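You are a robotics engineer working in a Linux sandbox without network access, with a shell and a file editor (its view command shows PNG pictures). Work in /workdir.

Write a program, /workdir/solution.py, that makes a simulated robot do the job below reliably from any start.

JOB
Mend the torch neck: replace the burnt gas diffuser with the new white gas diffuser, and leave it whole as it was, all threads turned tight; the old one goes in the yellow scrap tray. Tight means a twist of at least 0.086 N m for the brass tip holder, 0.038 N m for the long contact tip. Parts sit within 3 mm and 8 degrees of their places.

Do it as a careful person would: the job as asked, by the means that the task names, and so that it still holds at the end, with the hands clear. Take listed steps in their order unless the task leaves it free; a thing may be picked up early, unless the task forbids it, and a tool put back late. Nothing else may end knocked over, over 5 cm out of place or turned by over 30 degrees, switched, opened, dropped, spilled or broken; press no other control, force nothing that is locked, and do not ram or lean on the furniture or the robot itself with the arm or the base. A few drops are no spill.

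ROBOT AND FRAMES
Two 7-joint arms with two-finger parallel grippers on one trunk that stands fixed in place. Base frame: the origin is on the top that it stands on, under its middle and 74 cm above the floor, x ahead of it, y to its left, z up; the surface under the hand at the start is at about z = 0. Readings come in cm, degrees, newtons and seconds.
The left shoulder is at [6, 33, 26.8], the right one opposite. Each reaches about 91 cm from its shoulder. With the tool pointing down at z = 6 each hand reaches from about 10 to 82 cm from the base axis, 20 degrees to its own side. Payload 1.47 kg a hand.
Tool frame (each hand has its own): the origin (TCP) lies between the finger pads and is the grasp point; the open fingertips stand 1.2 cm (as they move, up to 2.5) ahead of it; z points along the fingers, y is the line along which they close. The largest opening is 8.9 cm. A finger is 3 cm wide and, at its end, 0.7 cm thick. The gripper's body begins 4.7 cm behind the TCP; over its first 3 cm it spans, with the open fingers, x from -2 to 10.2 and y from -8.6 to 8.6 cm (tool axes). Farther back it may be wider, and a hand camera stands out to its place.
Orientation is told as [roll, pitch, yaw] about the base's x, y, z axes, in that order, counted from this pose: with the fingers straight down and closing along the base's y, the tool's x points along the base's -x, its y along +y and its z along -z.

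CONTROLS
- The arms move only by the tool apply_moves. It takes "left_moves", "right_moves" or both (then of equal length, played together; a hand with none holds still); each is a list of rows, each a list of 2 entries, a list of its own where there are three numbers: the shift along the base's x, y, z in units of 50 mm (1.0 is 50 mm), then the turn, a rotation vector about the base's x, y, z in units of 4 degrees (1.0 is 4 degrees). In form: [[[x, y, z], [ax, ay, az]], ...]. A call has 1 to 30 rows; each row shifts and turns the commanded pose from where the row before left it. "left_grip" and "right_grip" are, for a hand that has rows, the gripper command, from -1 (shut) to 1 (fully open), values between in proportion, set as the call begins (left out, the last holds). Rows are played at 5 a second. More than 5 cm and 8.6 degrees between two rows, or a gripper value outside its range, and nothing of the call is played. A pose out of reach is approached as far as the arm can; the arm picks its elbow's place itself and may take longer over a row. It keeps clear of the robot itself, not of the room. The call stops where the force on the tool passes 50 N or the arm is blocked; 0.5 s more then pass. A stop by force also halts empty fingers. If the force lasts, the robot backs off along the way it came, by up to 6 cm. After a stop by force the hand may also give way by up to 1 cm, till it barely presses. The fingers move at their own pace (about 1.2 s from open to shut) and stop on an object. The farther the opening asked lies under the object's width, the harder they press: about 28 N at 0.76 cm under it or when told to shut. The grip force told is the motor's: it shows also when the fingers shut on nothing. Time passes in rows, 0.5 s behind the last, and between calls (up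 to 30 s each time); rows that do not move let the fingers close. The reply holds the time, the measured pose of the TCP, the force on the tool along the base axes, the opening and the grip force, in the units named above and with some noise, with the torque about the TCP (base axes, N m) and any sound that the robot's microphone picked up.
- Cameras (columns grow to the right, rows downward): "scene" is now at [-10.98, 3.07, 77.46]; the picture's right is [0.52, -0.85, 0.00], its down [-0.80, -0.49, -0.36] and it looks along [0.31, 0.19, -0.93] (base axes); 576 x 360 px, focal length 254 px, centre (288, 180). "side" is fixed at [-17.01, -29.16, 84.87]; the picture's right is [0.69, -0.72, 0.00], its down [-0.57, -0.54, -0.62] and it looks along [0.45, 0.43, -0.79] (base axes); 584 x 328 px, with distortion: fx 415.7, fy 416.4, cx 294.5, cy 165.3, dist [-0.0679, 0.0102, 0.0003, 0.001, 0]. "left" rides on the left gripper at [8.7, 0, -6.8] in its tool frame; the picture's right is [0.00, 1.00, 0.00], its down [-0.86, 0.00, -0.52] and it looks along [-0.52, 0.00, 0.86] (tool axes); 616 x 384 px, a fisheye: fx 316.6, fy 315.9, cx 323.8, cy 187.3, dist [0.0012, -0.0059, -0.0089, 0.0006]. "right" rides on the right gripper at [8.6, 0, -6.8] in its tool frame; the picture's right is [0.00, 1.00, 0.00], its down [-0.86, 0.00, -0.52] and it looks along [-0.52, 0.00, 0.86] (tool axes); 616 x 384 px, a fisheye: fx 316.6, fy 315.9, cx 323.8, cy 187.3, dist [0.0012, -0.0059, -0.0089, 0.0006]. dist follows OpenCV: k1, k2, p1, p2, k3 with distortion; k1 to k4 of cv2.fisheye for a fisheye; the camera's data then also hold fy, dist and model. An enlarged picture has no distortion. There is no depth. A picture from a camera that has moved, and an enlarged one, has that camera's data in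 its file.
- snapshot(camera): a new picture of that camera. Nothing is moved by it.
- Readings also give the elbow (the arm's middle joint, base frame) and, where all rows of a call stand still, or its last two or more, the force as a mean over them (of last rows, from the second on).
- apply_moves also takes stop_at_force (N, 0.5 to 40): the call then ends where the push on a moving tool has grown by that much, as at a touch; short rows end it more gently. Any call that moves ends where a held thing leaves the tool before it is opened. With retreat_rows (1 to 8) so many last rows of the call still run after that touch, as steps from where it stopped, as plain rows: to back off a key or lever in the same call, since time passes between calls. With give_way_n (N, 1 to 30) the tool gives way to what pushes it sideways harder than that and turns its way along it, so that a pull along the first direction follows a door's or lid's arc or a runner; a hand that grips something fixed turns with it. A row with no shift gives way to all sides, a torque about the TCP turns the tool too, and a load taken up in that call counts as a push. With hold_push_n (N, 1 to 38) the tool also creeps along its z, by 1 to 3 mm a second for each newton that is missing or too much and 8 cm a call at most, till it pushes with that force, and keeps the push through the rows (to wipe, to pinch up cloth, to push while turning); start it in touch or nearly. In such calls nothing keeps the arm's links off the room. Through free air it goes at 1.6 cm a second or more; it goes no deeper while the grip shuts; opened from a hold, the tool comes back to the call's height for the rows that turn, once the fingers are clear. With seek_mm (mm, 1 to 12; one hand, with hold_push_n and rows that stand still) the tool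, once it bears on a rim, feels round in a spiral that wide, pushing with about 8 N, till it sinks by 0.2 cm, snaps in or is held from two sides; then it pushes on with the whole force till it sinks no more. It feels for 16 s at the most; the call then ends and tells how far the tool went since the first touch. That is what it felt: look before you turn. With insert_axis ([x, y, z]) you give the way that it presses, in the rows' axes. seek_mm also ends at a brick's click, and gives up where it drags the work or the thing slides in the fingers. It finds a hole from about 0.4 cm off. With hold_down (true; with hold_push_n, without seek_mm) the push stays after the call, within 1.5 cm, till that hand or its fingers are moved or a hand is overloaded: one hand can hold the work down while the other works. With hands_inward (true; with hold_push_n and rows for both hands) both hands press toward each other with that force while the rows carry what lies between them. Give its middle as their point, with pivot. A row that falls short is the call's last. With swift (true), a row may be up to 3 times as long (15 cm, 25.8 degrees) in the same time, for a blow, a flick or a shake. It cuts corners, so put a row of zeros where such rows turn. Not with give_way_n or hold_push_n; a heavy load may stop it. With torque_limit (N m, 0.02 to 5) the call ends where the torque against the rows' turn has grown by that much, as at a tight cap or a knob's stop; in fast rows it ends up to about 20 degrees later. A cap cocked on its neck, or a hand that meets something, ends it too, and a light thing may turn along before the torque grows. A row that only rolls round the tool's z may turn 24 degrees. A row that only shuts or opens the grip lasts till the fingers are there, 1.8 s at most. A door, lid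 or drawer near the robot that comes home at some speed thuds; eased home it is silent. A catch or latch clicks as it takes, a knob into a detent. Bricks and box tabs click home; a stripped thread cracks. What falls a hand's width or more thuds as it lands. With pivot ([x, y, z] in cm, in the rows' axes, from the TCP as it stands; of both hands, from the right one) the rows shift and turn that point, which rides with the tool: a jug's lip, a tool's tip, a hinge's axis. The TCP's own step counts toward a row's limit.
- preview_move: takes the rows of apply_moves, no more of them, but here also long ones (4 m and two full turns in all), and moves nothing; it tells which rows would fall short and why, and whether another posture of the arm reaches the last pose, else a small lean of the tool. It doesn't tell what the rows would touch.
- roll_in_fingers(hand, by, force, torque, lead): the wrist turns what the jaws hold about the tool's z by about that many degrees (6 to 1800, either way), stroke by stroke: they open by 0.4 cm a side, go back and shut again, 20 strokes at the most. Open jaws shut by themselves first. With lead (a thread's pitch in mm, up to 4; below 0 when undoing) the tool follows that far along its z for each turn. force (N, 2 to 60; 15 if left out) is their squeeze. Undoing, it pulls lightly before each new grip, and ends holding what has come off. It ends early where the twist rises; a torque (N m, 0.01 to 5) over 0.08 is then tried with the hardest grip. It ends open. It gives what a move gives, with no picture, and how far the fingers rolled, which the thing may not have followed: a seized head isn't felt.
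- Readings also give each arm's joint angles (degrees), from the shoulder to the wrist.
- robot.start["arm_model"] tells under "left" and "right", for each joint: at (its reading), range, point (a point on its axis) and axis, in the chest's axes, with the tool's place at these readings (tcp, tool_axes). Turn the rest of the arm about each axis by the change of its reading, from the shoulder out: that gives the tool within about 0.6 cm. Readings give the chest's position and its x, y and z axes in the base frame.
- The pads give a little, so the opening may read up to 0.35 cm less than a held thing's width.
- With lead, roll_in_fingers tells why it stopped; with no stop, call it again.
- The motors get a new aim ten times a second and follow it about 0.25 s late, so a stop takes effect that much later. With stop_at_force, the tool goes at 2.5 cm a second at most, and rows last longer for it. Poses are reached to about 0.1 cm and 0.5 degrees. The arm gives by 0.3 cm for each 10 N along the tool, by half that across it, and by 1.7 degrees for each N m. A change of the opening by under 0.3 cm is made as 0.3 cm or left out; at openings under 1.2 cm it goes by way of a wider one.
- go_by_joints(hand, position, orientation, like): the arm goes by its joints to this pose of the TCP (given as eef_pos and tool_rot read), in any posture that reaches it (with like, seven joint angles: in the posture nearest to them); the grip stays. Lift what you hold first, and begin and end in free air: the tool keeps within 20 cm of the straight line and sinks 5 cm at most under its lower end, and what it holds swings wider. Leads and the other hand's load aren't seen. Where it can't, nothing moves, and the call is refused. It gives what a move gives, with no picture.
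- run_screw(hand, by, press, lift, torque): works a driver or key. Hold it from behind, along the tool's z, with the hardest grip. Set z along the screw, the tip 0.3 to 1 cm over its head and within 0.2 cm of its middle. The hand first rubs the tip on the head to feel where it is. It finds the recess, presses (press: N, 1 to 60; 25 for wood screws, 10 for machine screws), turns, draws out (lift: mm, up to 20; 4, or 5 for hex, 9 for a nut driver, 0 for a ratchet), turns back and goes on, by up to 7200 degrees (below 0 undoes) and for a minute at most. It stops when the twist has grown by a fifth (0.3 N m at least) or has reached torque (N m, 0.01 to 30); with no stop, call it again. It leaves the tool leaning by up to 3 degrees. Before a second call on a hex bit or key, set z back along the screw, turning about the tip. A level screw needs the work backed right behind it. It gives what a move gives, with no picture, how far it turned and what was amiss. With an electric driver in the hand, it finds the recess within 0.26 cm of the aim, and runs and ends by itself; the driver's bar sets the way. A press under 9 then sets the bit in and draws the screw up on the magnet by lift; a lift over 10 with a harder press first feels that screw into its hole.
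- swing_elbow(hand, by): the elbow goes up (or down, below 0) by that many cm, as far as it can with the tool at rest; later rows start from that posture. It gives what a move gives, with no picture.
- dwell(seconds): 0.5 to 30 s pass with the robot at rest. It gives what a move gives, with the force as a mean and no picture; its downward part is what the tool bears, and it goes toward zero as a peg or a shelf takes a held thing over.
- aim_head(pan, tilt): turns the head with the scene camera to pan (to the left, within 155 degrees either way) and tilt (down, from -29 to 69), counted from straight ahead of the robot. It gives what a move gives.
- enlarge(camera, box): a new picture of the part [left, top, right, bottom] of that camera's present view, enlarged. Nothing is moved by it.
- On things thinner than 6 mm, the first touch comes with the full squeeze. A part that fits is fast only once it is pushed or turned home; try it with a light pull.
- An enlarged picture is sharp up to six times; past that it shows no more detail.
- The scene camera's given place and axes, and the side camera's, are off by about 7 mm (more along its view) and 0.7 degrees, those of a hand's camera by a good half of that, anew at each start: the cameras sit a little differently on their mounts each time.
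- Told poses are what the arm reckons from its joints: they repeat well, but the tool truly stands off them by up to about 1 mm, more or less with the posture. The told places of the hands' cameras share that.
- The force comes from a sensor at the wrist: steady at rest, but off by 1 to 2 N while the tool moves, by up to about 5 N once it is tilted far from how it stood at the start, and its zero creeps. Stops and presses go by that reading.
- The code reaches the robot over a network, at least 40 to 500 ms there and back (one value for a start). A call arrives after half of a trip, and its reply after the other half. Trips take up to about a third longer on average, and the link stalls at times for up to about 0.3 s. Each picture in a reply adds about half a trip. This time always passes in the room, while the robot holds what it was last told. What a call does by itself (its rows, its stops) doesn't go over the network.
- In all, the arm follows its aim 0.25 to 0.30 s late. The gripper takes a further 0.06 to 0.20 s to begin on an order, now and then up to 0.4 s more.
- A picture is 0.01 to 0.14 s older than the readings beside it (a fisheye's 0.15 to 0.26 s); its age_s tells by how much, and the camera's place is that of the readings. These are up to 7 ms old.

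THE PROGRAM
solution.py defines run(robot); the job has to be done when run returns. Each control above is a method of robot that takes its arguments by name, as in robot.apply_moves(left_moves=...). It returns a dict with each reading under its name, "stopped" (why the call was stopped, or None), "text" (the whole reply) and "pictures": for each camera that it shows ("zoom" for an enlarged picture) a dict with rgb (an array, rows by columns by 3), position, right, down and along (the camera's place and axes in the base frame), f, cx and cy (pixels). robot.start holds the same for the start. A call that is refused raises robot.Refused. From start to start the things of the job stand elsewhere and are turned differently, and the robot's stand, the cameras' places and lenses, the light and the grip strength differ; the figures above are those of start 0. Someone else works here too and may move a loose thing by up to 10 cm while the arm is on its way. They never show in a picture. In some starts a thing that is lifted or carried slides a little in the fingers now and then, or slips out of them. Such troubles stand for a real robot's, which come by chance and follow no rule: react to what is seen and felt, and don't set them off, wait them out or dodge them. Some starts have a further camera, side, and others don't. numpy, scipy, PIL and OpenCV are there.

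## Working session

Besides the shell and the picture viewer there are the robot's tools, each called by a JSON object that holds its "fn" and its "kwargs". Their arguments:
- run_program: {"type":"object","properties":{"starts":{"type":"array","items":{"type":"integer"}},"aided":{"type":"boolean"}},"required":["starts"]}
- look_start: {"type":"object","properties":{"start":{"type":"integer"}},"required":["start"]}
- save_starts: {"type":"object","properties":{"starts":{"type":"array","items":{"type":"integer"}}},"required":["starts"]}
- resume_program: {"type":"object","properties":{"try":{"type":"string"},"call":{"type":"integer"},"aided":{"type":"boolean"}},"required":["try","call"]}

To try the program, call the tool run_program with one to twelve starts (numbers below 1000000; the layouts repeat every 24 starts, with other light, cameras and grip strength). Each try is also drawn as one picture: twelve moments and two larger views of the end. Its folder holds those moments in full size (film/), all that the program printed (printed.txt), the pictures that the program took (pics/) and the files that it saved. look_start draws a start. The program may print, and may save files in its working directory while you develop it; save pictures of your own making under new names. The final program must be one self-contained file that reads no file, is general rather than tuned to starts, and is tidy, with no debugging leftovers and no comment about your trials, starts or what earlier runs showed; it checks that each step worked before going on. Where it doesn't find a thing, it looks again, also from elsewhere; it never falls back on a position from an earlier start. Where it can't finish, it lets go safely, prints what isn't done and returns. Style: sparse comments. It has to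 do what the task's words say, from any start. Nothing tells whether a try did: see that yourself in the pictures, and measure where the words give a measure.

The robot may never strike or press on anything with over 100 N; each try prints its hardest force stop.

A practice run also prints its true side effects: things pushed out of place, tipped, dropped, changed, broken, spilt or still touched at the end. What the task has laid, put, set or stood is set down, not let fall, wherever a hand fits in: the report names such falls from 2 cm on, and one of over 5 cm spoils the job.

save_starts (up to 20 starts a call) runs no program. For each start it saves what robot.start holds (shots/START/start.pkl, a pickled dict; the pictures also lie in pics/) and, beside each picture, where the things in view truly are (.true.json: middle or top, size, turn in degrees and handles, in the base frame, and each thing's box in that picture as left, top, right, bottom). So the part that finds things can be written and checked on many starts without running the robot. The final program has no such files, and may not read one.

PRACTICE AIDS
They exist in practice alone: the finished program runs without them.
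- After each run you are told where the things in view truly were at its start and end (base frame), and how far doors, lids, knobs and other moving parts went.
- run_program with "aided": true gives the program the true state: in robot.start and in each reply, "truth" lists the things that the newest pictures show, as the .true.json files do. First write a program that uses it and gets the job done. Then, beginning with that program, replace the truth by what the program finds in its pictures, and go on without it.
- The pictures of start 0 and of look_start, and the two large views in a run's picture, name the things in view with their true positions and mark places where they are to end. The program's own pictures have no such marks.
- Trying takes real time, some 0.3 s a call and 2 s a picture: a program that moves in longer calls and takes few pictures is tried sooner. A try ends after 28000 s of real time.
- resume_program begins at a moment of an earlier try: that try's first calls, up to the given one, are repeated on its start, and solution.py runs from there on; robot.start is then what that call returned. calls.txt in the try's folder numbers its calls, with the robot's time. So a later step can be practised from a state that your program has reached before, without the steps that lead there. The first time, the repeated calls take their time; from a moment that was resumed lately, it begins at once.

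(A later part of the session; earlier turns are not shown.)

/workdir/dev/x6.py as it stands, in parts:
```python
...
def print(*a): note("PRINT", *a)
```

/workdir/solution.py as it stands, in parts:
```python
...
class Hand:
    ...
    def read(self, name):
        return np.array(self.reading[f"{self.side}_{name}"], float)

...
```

View /workdir/runs/052_start3021/film.png

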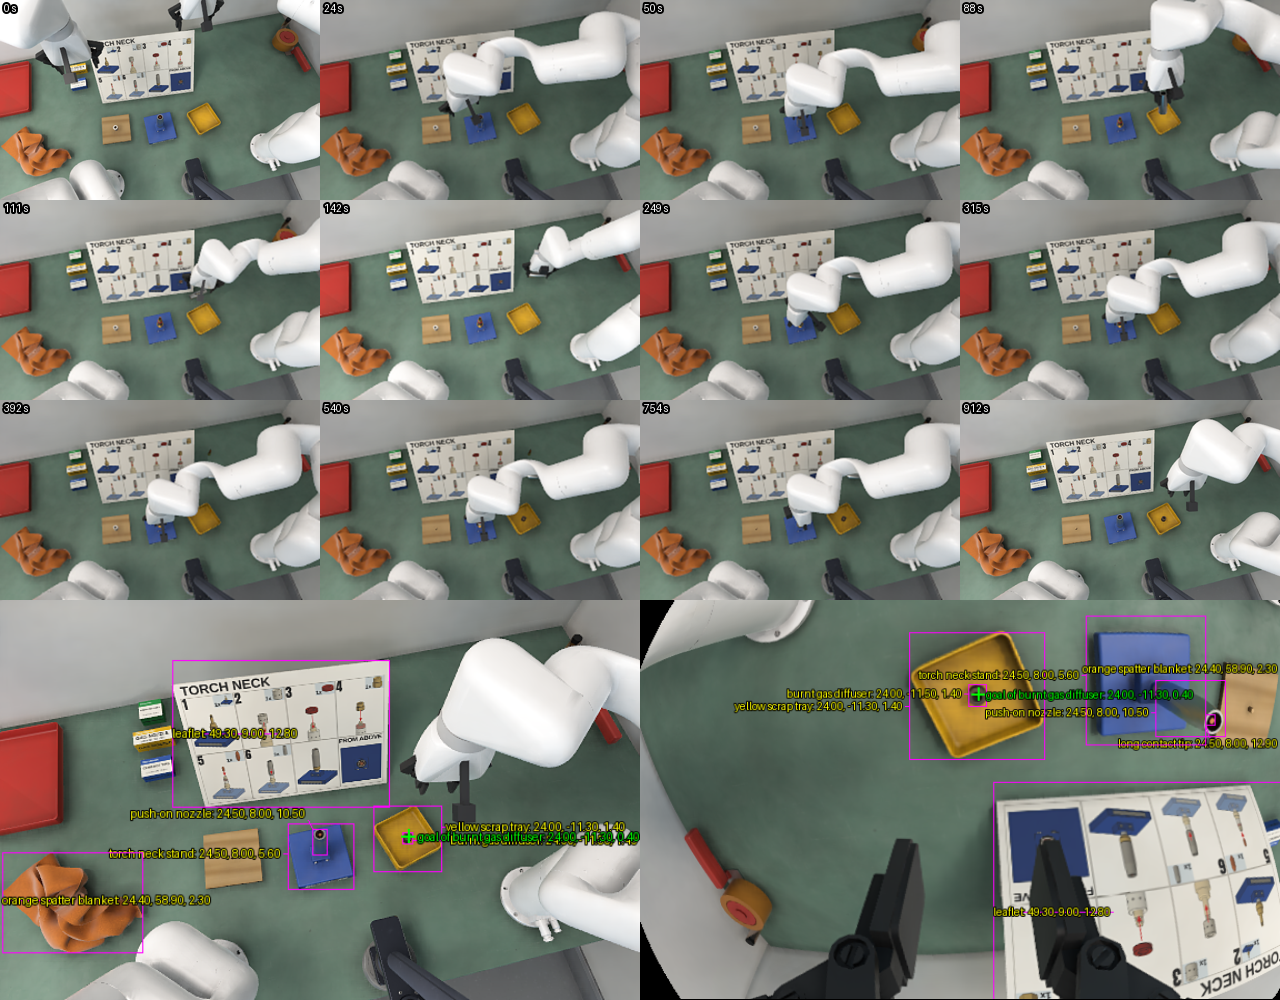

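{"fn": "run_program", "kwargs": {"starts": [3023,3024,3025,3026,3027,3028,3029,3030,3031,3032,3033,3034]}}

```text
start 3023: the program ran to its end; ended at 879 s after 421 calls; force stops 0; side effects: none; picture: runs/053_start3023/film.png
truly, at the start (base frame, cm): white gas diffuser middle [17.0, 22.5, 1.9], turned -84.0 degrees; long contact tip middle [19.5, 8.0, 12.9], turned -90.0 degrees; push-on nozzle middle [19.5, 8.0, 10.5], turned -90.0 degrees; scrap tray top [18.6, -13.7, 0.4], turned -78.0 degrees; leaflet middle [42.9, 7.1, 12.8], turned -106.0 degrees; contact tip box middle [48.5, 40.0, 1.4], turned -90.0 degrees; gas nozzle box middle [56.5, 40.0, 1.8], turned -90.0 degrees; yellow scrap tray middle [18.6, -13.7, 1.4], turned -78.0 degrees; torch neck stand middle [19.5, 8.0, 5.6], turned -90.0 degrees; drive roller box middle [64.5, 40.0, 1.6], turned -90.0 degrees; orange spatter blanket middle [19.5, 58.9, 2.3], its own corners [[17.6, 60.0, 0.1], [14.7, 45.6, 2.7], [19.0, 57.9, 6.7], [26.9, 74.5, 0.6]], 24% lying open; spares board middle [17.0, 22.5, 0.9], turned -84.0 degrees
truly, at the end (base frame, cm): white gas diffuser middle [19.5, 8.0, 8.7], turned -72.0 degrees; long contact tip middle [19.5, 8.0, 12.9], turned -55.0 degrees; push-on nozzle middle [19.5, 8.1, 10.5], turned -91.0 degrees; burnt gas diffuser middle [18.6, -13.8, 1.4], turned -125.0 degrees; scrap tray top [18.6, -13.6, 0.4], turned -78.0 degrees; yellow scrap tray middle [18.6, -13.6, 1.4], turned -78.0 degrees; torch neck stand middle [19.5, 8.0, 5.6], turned -90.0 degrees; leaflet middle [42.9, 7.1, 12.8], turned -106.0 degrees; blanket weight middle [27.4, 78.5, 2.3], turned -90.0 degrees; orange spatter blanket middle [19.5, 58.9, 2.3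], its own corners [[17.6, 60.0, 0.1], [14.7, 45.6, 2.7], [19.0, 57.9, 6.7], [26.9, 74.5, 0.6]], 24% lying open; blanket weight middle [20.1, 79.3, 2.3], turned -90.0 degrees; red blanket tray middle [53.0, 75.0, 1.5], turned -90.0 degrees; blanket weight middle [12.9, 78.5, 2.3], turned -90.0 degrees
Trying again: the tip holder slipped out of the fingers.
Trying again: the tip holder slipped out of the fingers.
Done: the new diffuser is in the neck and the burnt one in the tray.

start 3024: the program ran to its end; ended at 685 s after 360 calls; force stops 0; side effects: none; picture: runs/053_start3024/film.png
truly, at the start (base frame, cm): white gas diffuser middle [29.0, 26.3, 1.9], turned -94.0 degrees; long contact tip middle [24.5, 8.0, 12.9], turned -90.0 degrees; push-on nozzle middle [24.5, 8.0, 10.5], turned -90.0 degrees; scrap tray top [23.8, -7.9, 0.4], turned -64.0 degrees; leaflet middle [50.6, 2.8, 12.8], turned -81.0 degrees; yellow scrap tray middle [23.8, -7.9, 1.4], turned -64.0 degrees; torch neck stand middle [24.5, 8.0, 5.6], turned -90.0 degrees; spares board middle [29.0, 26.3, 0.9], turned -94.0 degrees
truly, at the end (base frame, cm): white gas diffuser middle [24.5, 8.0, 8.7], turned -79.0 degrees; long contact tip middle [24.5, 8.0, 12.9], turned -63.0 degrees; push-on nozzle middle [24.5, 8.0, 10.5], turned -88.0 degrees; burnt gas diffuser middle [22.9, -10.9, 1.4], turned -114.0 degrees; scrap tray top [23.8, -7.9, 0.4], turned -64.0 degrees; yellow scrap tray middle [23.8, -7.9, 1.4], turned -64.0 degrees; torch neck stand middle [24.5, 8.0, 5.6], turned -90.0 degrees; leaflet middle [50.6, 2.8, 12.8], turned -81.0 degrees; orange spatter blanket middle [24.4, 58.9, 2.3], its own corners [[22.6, 60.0, 0.1], [19.7, 45.6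, 2.7], [24.0, 57.9, 6.7], [31.9, 74.5, 0.6]], 24% lying open; blanket weight middle [32.3, 78.5, 2.3], turned -90.0 degrees; blanket weight middle [25.1, 79.3, 2.3], turned -90.0 degrees; blanket weight middle [17.8, 78.5, 2.3], turned -90.0 degrees
Trying again: the burnt diffuser slipped out of the fingers.
Done: the new diffuser is in the neck and the burnt one in the tray.

start 3025: the program ran to its end; ended at 780 s after 344 calls; force stops 0; side effects: none; picture: runs/053_start3025/film.png
truly, at the start (base frame, cm): white gas diffuser middle [28.6, 15.2, 1.9], turned -93.0 degrees; long contact tip middle [24.5, -2.0, 12.9], turned -90.0 degrees; push-on nozzle middle [24.5, -2.0, 10.5], turned -90.0 degrees; scrap tray top [25.9, -17.6, 0.4], turned -110.0 degrees; leaflet middle [48.4, -3.0, 12.8], turned -86.0 degrees; yellow scrap tray middle [25.9, -17.6, 1.4], turned -110.0 degrees; spares board middle [28.6, 15.2, 0.9], turned -93.0 degrees; torch neck stand middle [24.5, -2.0, 5.6], turned -90.0 degrees; contact tip box middle [53.5, 30.0, 1.4], turned -90.0 degrees
truly, at the end (base frame, cm): white gas diffuser middle [24.5, -2.0, 8.7], turned -79.0 degrees; long contact tip middle [24.5, -2.0, 12.9], turned -39.0 degrees; push-on nozzle middle [24.5, -2.0, 10.5], turned -86.0 degrees; burnt gas diffuser middle [26.0, -17.8, 1.4], turned -131.0 degrees; scrap tray top [25.9, -17.6, 0.4], turned -110.0 degrees; yellow scrap tray middle [25.9, -17.6, 1.4], turned -110.0 degrees; torch neck stand middle [24.5, -2.0, 5.6], turned -90.0 degrees; leaflet middle [48.4, -3.0, 12.8], turned -86.0 degrees; blanket weight middle [32.4, 68.5, 2.3], turned -90.0 degrees; blanket weight middle [25.1, 69.3, 2.3], turned -90.0 degrees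; blanket weight middle [17.9, 68.5, 2.3], turned -90.0 degrees; weight rack middle [21.5, 77.5, 0.9], turned -90.0 degrees; orange spatter blanket middle [24.5, 48.9, 2.3], its own corners [[22.6, 50.0, 0.1], [19.7, 35.6, 2.7], [24.0, 47.9, 6.7], [31.9, 64.5, 0.6]], 24% lying open; blanket weight middle [10.6, 69.3, 2.3], turned -90.0 degrees; spares board middle [28.6, 15.2, 0.9], turned -93.0 degrees
Trying again: the tip holder slipped out of the fingers.
Done: the new diffuser is in the neck and the burnt one in the tray.

start 3026: the program ran to its end; ended at 799 s after 368 calls; force stops 0; side effects: none; picture: runs/053_start3026/film.png
truly, at the start (base frame, cm): white gas diffuser middle [25.1, 10.3, 1.9], turned -111.0 degrees; long contact tip middle [24.5, -7.0, 12.9], turned -90.0 degrees; push-on nozzle middle [24.5, -7.0, 10.5], turned -90.0 degrees; scrap tray top [23.5, -27.9, 0.4], turned -111.0 degrees; leaflet middle [49.5, -11.5, 12.8], turned -84.0 degrees; yellow scrap tray middle [23.5, -27.9, 1.4], turned -111.0 degrees; spares board middle [25.1, 10.3, 0.9], turned -111.0 degrees; torch neck stand middle [24.5, -7.0, 5.6], turned -90.0 degrees
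truly, at the end (base frame, cm): white gas diffuser middle [24.5, -6.9, 8.7], turned -105.0 degrees; long contact tip middle [24.5, -7.0, 12.9], turned -97.0 degrees; push-on nozzle middle [24.5, -6.9, 10.5], turned -90.0 degrees; burnt gas diffuser middle [26.0, -27.1, 1.4], turned -119.0 degrees; scrap tray top [23.5, -27.9, 0.4], turned -111.0 degrees; yellow scrap tray middle [23.5, -27.9, 1.4], turned -111.0 degrees; leaflet middle [49.5, -11.5, 12.8], turned -84.0 degrees; torch neck stand middle [24.5, -7.0, 5.6], turned -90.0 degrees; blanket weight middle [32.4, 63.5, 2.3], turned -90.0 degrees; blanket weight middle [25.1, 64.3, 2.3], turned -90.0 degrees; blanket weight middle [17.9, 63.5, 2.3], turned -90.0 degrees; weight rack middle [21.5, 72.5, 0.9], turned -90.0 degrees; blanket weight middle [10.6, 64.3, 2.3], turned -90.0 degrees; orange spatter blanket middle [24.5, 43.9, 2.3], its own corners [[22.6, 45.0, 0.1], [19.7, 30.6, 2.7], [24.0, 42.9, 6.7], [31.9, 59.5, 0.6]], 24% lying open
Done: the new diffuser is in the neck and the burnt one in the tray.

start 3027: the program ran to its end; ended at 659 s after 321 calls; force stops 0; side effects: none; picture: runs/053_start3027/film.png
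truly, at the start (base frame, cm): white gas diffuser middle [26.0, 25.8, 1.9], turned -79.0 degrees; long contact tip middle [24.5, 8.0, 12.9], turned -90.0 degrees; push-on nozzle middle [24.5, 8.0, 10.5], turned -90.0 degrees; scrap tray top [23.8, -8.2, 0.4], turned -91.0 degrees; leaflet middle [49.9, 8.5, 12.8], turned -83.0 degrees; yellow scrap tray middle [23.8, -8.2, 1.4], turned -91.0 degrees; torch neck stand middle [24.5, 8.0, 5.6], turned -90.0 degrees; spares board middle [26.0, 25.8, 0.9], turned -79.0 degrees
truly, at the end (base frame, cm): white gas diffuser middle [24.6, 8.0, 8.7], turned -64.0 degrees; long contact tip middle [24.5, 8.0, 12.9], turned -62.0 degrees; push-on nozzle middle [24.5, 8.1, 10.5], turned -88.0 degrees; burnt gas diffuser middle [23.8, -8.2, 1.4], turned -121.0 degrees; scrap tray top [23.8, -8.2, 0.4], turned -91.0 degrees; yellow scrap tray middle [23.8, -8.2, 1.4], turned -91.0 degrees; torch neck stand middle [24.5, 8.0, 5.6], turned -90.0 degrees; leaflet middle [49.9, 8.5, 12.8], turned -83.0 degrees; orange spatter blanket middle [24.4, 58.9, 2.3], its own corners [[22.6, 60.0, 0.1], [19.7, 45.6, 2.7], [24.0, 57.9, 6.7], [31.9, 74.5, 0.6]], 24% lying open; blanket weight middle [32.3, 78.5, 2.3], turned -90.0 degrees; blanket weight middle [25.1, 79.3, 2.3], turned -90.0 degrees; blanket weight middle [17.8, 78.5, 2.3], turned -90.0 degrees
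Done: the new diffuser is in the neck and the burnt one in the tray.

start 3028: the program ran to its end; ended at 619 s after 315 calls; force stops 0; side effects: none; picture: runs/053_start3028/film.png
truly, at the start (base frame, cm): white gas diffuser middle [26.3, 14.5, 1.9], turned -109.0 degrees; long contact tip middle [24.5, -2.0, 12.9], turned -90.0 degrees; push-on nozzle middle [24.5, -2.0, 10.5], turned -90.0 degrees; scrap tray top [25.4, -20.0, 0.4], turned -97.0 degrees; leaflet middle [50.3, -3.1, 12.8], turned -103.0 degrees; yellow scrap tray middle [25.4, -20.0, 1.4], turned -97.0 degrees; spares board middle [26.3, 14.5, 0.9], turned -109.0 degrees; torch neck stand middle [24.5, -2.0, 5.6], turned -90.0 degrees
truly, at the end (base frame, cm): white gas diffuser middle [24.5, -1.9, 8.7], turned -97.0 degrees; long contact tip middle [24.5, -2.0, 12.9], turned -82.0 degrees; push-on nozzle middle [24.5, -2.0, 10.5], turned -86.0 degrees; burnt gas diffuser middle [25.3, -20.2, 1.4], turned -135.0 degrees; scrap tray top [25.4, -20.0, 0.4], turned -97.0 degrees; yellow scrap tray middle [25.4, -20.0, 1.4], turned -97.0 degrees; torch neck stand middle [24.5, -2.0, 5.6], turned -90.0 degrees; leaflet middle [50.3, -3.1, 12.8], turned -103.0 degrees; blanket weight middle [32.3, 68.5, 2.3], turned -90.0 degrees; blanket weight middle [25.1, 69.3, 2.3], turned -90.0 degrees; blanket weight middle [17.8, 68.5, 2.3], turned -90.0 degrees; weight rack middle [21.5, 77.5, 0.9], turned -90.0 degrees; orange spatter blanket middle [24.5, 48.9, 2.3], its own corners [[22.6, 50.0, 0.1], [19.7, 35.6, 2.7], [24.0, 47.9, 6.7], [31.9, 64.5, 0.6]], 24% lying open; blanket weight middle [10.6, 69.3, 2.3], turned -90.0 degrees
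Done: the new diffuser is in the neck and the burnt one in the tray.

start 3029: the program ran to its end; ended at 675 s after 307 calls; force stops 0; side effects: none; picture: runs/053_start3029/film.png
truly, at the start (base frame, cm): white gas diffuser middle [24.4, 25.2, 1.9], turned -120.0 degrees; long contact tip middle [24.5, 8.0, 12.9], turned -90.0 degrees; push-on nozzle middle [24.5, 8.0, 10.5], turned -90.0 degrees; scrap tray top [23.6, -11.7, 0.4], turned -51.0 degrees; leaflet middle [46.4, 9.4, 12.8], turned -94.0 degrees; spares board middle [24.4, 25.2, 0.9], turned -120.0 degrees; contact tip box middle [53.5, 40.0, 1.4], turned -90.0 degrees
truly, at the end (base frame, cm): white gas diffuser middle [24.5, 8.0, 8.7], turned -107.0 degrees; long contact tip middle [24.5, 8.0, 12.9], turned -82.0 degrees; push-on nozzle middle [24.5, 8.1, 10.5], turned -90.0 degrees; burnt gas diffuser middle [23.6, -11.7, 1.4], turned -125.0 degrees; scrap tray top [23.6, -11.7, 0.4], turned -51.0 degrees; yellow scrap tray middle [23.6, -11.7, 1.4], turned -51.0 degrees; torch neck stand middle [24.5, 8.0, 5.6], turned -90.0 degrees; leaflet middle [46.4, 9.4, 12.8], turned -94.0 degrees; orange spatter blanket middle [24.4, 58.9, 2.3], its own corners [[22.6, 60.0, 0.1], [19.7, 45.6, 2.7], [24.0, 57.9, 6.7], [31.9, 74.5, 0.6]], 24% lying open; blanket weight middle [32.3, 78.5, 2.3], turned -90.0 degrees; blanket weight middle [25.1, 79.3, 2.3], turned -90.0 degrees; blanket weight middle [17.8, 78.5, 2.3], turned -90.0 degrees
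Done: the new diffuser is in the neck and the burnt one in the tray.

start 3030: the program ran to its end; ended at 775 s after 407 calls; force stops 0; side effects: none; picture: runs/053_start3030/film.png
truly, at the start (base frame, cm): white gas diffuser middle [23.4, 17.0, 1.9], turned -124.0 degrees; long contact tip middle [24.5, -2.0, 12.9], turned -90.0 degrees; push-on nozzle middle [24.5, -2.0, 10.5], turned -90.0 degrees; scrap tray top [26.1, -20.2, 0.4], turned -92.0 degrees; leaflet middle [49.4, -1.7, 12.8], turned -107.0 degrees; yellow scrap tray middle [26.1, -20.2, 1.4], turned -92.0 degrees; spares board middle [23.4, 17.0, 0.9], turned -124.0 degrees; torch neck stand middle [24.5, -2.0, 5.6], turned -90.0 degrees; contact tip box middle [53.5, 30.0, 1.4], turned -90.0 degrees; gas nozzle box middle [61.5, 30.0, 1.8], turned -90.0 degrees
truly, at the end (base frame, cm): white gas diffuser middle [24.6, -2.0, 8.7], turned -116.0 degrees; long contact tip middle [24.5, -2.0, 12.9], turned -94.0 degrees; push-on nozzle middle [24.6, -1.9, 10.5], turned -147.0 degrees; burnt gas diffuser middle [26.1, -20.1, 1.4], turned -134.0 degrees; scrap tray top [26.1, -20.2, 0.4], turned -92.0 degrees; yellow scrap tray middle [26.1, -20.2, 1.4], turned -92.0 degrees; torch neck stand middle [24.5, -2.0, 5.6], turned -90.0 degrees; leaflet middle [49.4, -1.7, 12.8], turned -107.0 degrees; blanket weight middle [32.3, 68.5, 2.3], turned -90.0 degrees; blanket weight middle [25.1, 69.3, 2.3], turned -90.0 degrees; blanket weight middle [17.8, 68.5, 2.3], turned -90.0 degrees; weight rack middle [21.5, 77.5, 0.9], turned -90.0 degrees; orange spatter blanket middle [24.5, 48.9, 2.3], its own corners [[22.6, 50.0, 0.1], [19.7, 35.6, 2.7], [24.0, 47.9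, 6.7], [31.9, 64.5, 0.6]], 24% lying open; blanket weight middle [10.6, 69.3, 2.3], turned -90.0 degrees
Trying again: the nozzle slipped out of the fingers.
Done: the new diffuser is in the neck and the burnt one in the tray.

start 3031: the program ran to its end; ended at 620 s after 334 calls; force stops 0; side effects: none; picture: runs/053_start3031/film.png
truly, at the start (base frame, cm): white gas diffuser middle [25.0, 17.2, 1.9], turned -55.0 degrees; long contact tip middle [24.5, -2.0, 12.9], turned -90.0 degrees; push-on nozzle middle [24.5, -2.0, 10.5], turned -90.0 degrees; scrap tray top [23.4, -24.3, 0.4], turned -88.0 degrees; leaflet middle [49.6, -0.7, 12.8], turned -89.0 degrees; spares board middle [25.0, 17.2, 0.9], turned -55.0 degrees; torch neck stand middle [24.5, -2.0, 5.6], turned -90.0 degrees; contact tip box middle [53.5, 30.0, 1.4], turned -90.0 degrees; yellow scrap tray middle [23.4, -24.3, 1.4], turned -88.0 degrees; gas nozzle box middle [61.5, 30.0, 1.8], turned -90.0 degrees
truly, at the end (base frame, cm): white gas diffuser middle [24.5, -2.0, 8.7], turned -45.0 degrees; long contact tip middle [24.5, -2.0, 12.9], turned -51.0 degrees; push-on nozzle middle [24.5, -2.0, 10.5], turned -88.0 degrees; burnt gas diffuser middle [21.2, -23.8, 1.4], turned -83.0 degrees; scrap tray top [23.4, -24.3, 0.4], turned -88.0 degrees; yellow scrap tray middle [23.4, -24.3, 1.4], turned -88.0 degrees; torch neck stand middle [24.5, -2.0, 5.6], turned -90.0 degrees; blanket weight middle [32.3, 68.5, 2.3], turned -90.0 degrees; blanket weight middle [25.1, 69.3, 2.3], turned -90.0 degrees; blanket weight middle [17.8, 68.5, 2.3], turned -90.0 degrees; leaflet middle [49.6, -0.7, 12.8], turned -89.0 degrees; weight rack middle [21.5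, 77.5, 0.9], turned -90.0 degrees; orange spatter blanket middle [24.5, 48.9, 2.3], its own corners [[22.6, 50.0, 0.1], [19.7, 35.6, 2.7], [24.0, 47.9, 6.7], [31.9, 64.5, 0.6]], 24% lying open; blanket weight middle [10.6, 69.3, 2.3], turned -90.0 degrees
Done: the new diffuser is in the neck and the burnt one in the tray.

start 3032: the program ran to its end; ended at 671 s after 316 calls; force stops 0; side effects: none; picture: runs/053_start3032/film.png
truly, at the start (base frame, cm): white gas diffuser middle [27.2, 12.8, 1.9], turned -82.0 degrees; long contact tip middle [24.5, -2.0, 12.9], turned -90.0 degrees; push-on nozzle middle [24.5, -2.0, 10.5], turned -90.0 degrees; scrap tray top [23.1, -20.0, 0.4], turned -110.0 degrees; leaflet middle [46.5, 3.0, 12.8], turned -92.0 degrees; spares board middle [27.2, 12.8, 0.9], turned -82.0 degrees; yellow scrap tray middle [23.1, -20.0, 1.4], turned -110.0 degrees; torch neck stand middle [24.5, -2.0, 5.6], turned -90.0 degrees; contact tip box middle [53.5, 30.0, 1.4], turned -90.0 degrees
truly, at the end (base frame, cm): white gas diffuser middle [24.5, -2.0, 8.7], turned -68.0 degrees; long contact tip middle [24.5, -2.0, 12.9], turned -53.0 degrees; push-on nozzle middle [24.5, -2.0, 10.5], turned -86.0 degrees; burnt gas diffuser middle [23.6, -19.7, 1.4], turned -131.0 degrees; scrap tray top [23.1, -20.0, 0.4], turned -110.0 degrees; yellow scrap tray middle [23.1, -20.0, 1.4], turned -110.0 degrees; torch neck stand middle [24.5, -2.0, 5.6], turned -90.0 degrees; blanket weight middle [32.3, 68.5, 2.3], turned -90.0 degrees; leaflet middle [46.5, 3.0, 12.8], turned -92.0 degrees; blanket weight middle [25.1, 69.3, 2.3], turned -90.0 degrees; blanket weight middle [17.8, 68.5, 2.3], turned -90.0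 degrees; weight rack middle [21.5, 77.5, 0.9], turned -90.0 degrees; orange spatter blanket middle [24.5, 48.9, 2.3], its own corners [[22.6, 50.0, 0.1], [19.7, 35.6, 2.7], [24.0, 47.9, 6.7], [31.9, 64.5, 0.6]], 24% lying open; spares board middle [27.2, 12.8, 0.9], turned -82.0 degrees; blanket weight middle [10.6, 69.3, 2.3], turned -90.0 degrees
Done: the new diffuser is in the neck and the burnt one in the tray.

start 3033: the program ran to its end; ended at 670 s after 319 calls; force stops 0; side effects: none; picture: runs/053_start3033/film.png
truly, at the start (base frame, cm): white gas diffuser middle [23.6, 15.9, 1.9], turned -108.0 degrees; long contact tip middle [24.5, -2.0, 12.9], turned -90.0 degrees; push-on nozzle middle [24.5, -2.0, 10.5], turned -90.0 degrees; scrap tray top [25.2, -19.5, 0.4], turned -70.0 degrees; leaflet middle [50.4, -3.4, 12.8], turned -109.0 degrees; yellow scrap tray middle [25.2, -19.5, 1.4], turned -70.0 degrees; torch neck stand middle [24.5, -2.0, 5.6], turned -90.0 degrees; spares board middle [23.6, 15.9, 0.9], turned -108.0 degrees; contact tip box middle [53.5, 30.0, 1.4], turned -90.0 degrees
truly, at the end (base frame, cm): white gas diffuser middle [24.6, -2.0, 8.7], turned -100.0 degrees; long contact tip middle [24.5, -2.0, 12.9], turned -67.0 degrees; push-on nozzle middle [24.5, -2.0, 10.5], turned -86.0 degrees; burnt gas diffuser middle [25.2, -19.7, 1.4], turned -134.0 degrees; scrap tray top [25.2, -19.5, 0.4], turned -70.0 degrees; yellow scrap tray middle [25.2, -19.5, 1.4], turned -70.0 degrees; torch neck stand middle [24.5, -2.0, 5.6], turned -90.0 degrees; leaflet middle [50.4, -3.4, 12.8], turned -109.0 degrees; blanket weight middle [32.3, 68.5, 2.3], turned -90.0 degrees; blanket weight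 middle [25.1, 69.3, 2.3], turned -90.0 degrees; blanket weight middle [17.8, 68.5, 2.3], turned -90.0 degrees; weight rack middle [21.5, 77.5, 0.9], turned -90.0 degrees; orange spatter blanket middle [24.5, 48.9, 2.3], its own corners [[22.6, 50.0, 0.1], [19.7, 35.6, 2.7], [24.0, 47.9, 6.7], [31.9, 64.5, 0.6]], 24% lying open; blanket weight middle [10.6, 69.3, 2.3], turned -90.0 degrees
Done: the new diffuser is in the neck and the burnt one in the tray.

start 3034: the program ran to its end; ended at 641 s after 332 calls; force stops 0; side effects: none; picture: runs/053_start3034/film.png
truly, at the start (base frame, cm): white gas diffuser middle [25.6, 7.6, 1.9], turned -86.0 degrees; long contact tip middle [24.5, -7.0, 12.9], turned -90.0 degrees; push-on nozzle middle [24.5, -7.0, 10.5], turned -90.0 degrees; scrap tray top [22.3, -27.5, 0.4], turned -80.0 degrees; leaflet middle [48.3, -9.4, 12.8], turned -94.0 degrees; spares board middle [25.6, 7.6, 0.9], turned -86.0 degrees; torch neck stand middle [24.5, -7.0, 5.6], turned -90.0 degrees
truly, at the end (base frame, cm): white gas diffuser middle [24.5, -7.0, 8.7], turned -76.0 degrees; long contact tip middle [24.5, -7.0, 12.9], turned -99.0 degrees; push-on nozzle middle [24.5, -6.9, 10.5], turned -91.0 degrees; burnt gas diffuser middle [24.7, -26.7, 1.4], turned 123.0 degrees; scrap tray top [22.3, -27.5, 0.4], turned -80.0 degrees; yellow scrap tray middle [22.3, -27.5, 1.4], turned -80.0 degrees; torch neck stand middle [24.5, -7.0, 5.6], turned -90.0 degrees; leaflet middle [48.3, -9.4, 12.8], turned -94.0 degrees; blanket weight middle [32.4, 63.5, 2.3], turned -90.0 degrees; blanket weight middle [25.1, 64.3, 2.3], turned -90.0 degrees; blanket weight middle [17.9, 63.5, 2.3], turned -90.0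 degrees; weight rack middle [21.5, 72.5, 0.9], turned -90.0 degrees; spares board middle [25.6, 7.6, 0.9], turned -86.0 degrees; blanket weight middle [10.6, 64.3, 2.3], turned -90.0 degrees; orange spatter blanket middle [24.5, 43.9, 2.3], its own corners [[22.6, 45.0, 0.1], [19.7, 30.6, 2.7], [24.0, 42.9, 6.7], [31.9, 59.5, 0.6]], 24% lying open
Done: the new diffuser is in the neck and the burnt one in the tray.
```

```bash
cd /workdir && cmp solution.py final_v4.py && cmp solution.py runs/053_start3034/solution.py && echo same; python3 - <<'E'
import ast,re
s=open('solution.py').read(); t=ast.parse(s)
names=[n.name for n in ast.walk(t) if isinstance(n,(ast.FunctionDef,ast.ClassDef))]+[x.id for n in t.body if isinstance(n,ast.Assign) for y in n.targets for x in ast.walk(y) if isinstance(x,ast.Name)]
print('unused:',[n for n in names if len(re.findall(r'\b'+n+r'\b',s))<2])
E
grep -n "print(" solution.py; grep -h "Trying" runs/05[23]_*/printed.txt | sort | uniq -c; grep -l "slipped" runs/05[23]_*/printed.txt | wc -l; grep -L "^Done" runs/05[23]_*/printed.txt
```

```text
same
unused: []
1457:                print(f"Trying again: {setback}.")
1518:            print(f"Stopped: {trouble}. Not done: {'; '.join(name for name, _ in steps[number:])}.")
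1521:        print("Done: the new diffuser is in the neck and the burnt one in the tray.")
      1 Trying again: the burnt diffuser slipped out of the fingers.
      1 Trying again: the nozzle has shifted in the fingers.
      2 Trying again: the nozzle slipped out of the fingers.
      3 Trying again: the tip holder slipped out of the fingers.
      2 Trying again: the washer slipped out of the fingers.
5
```

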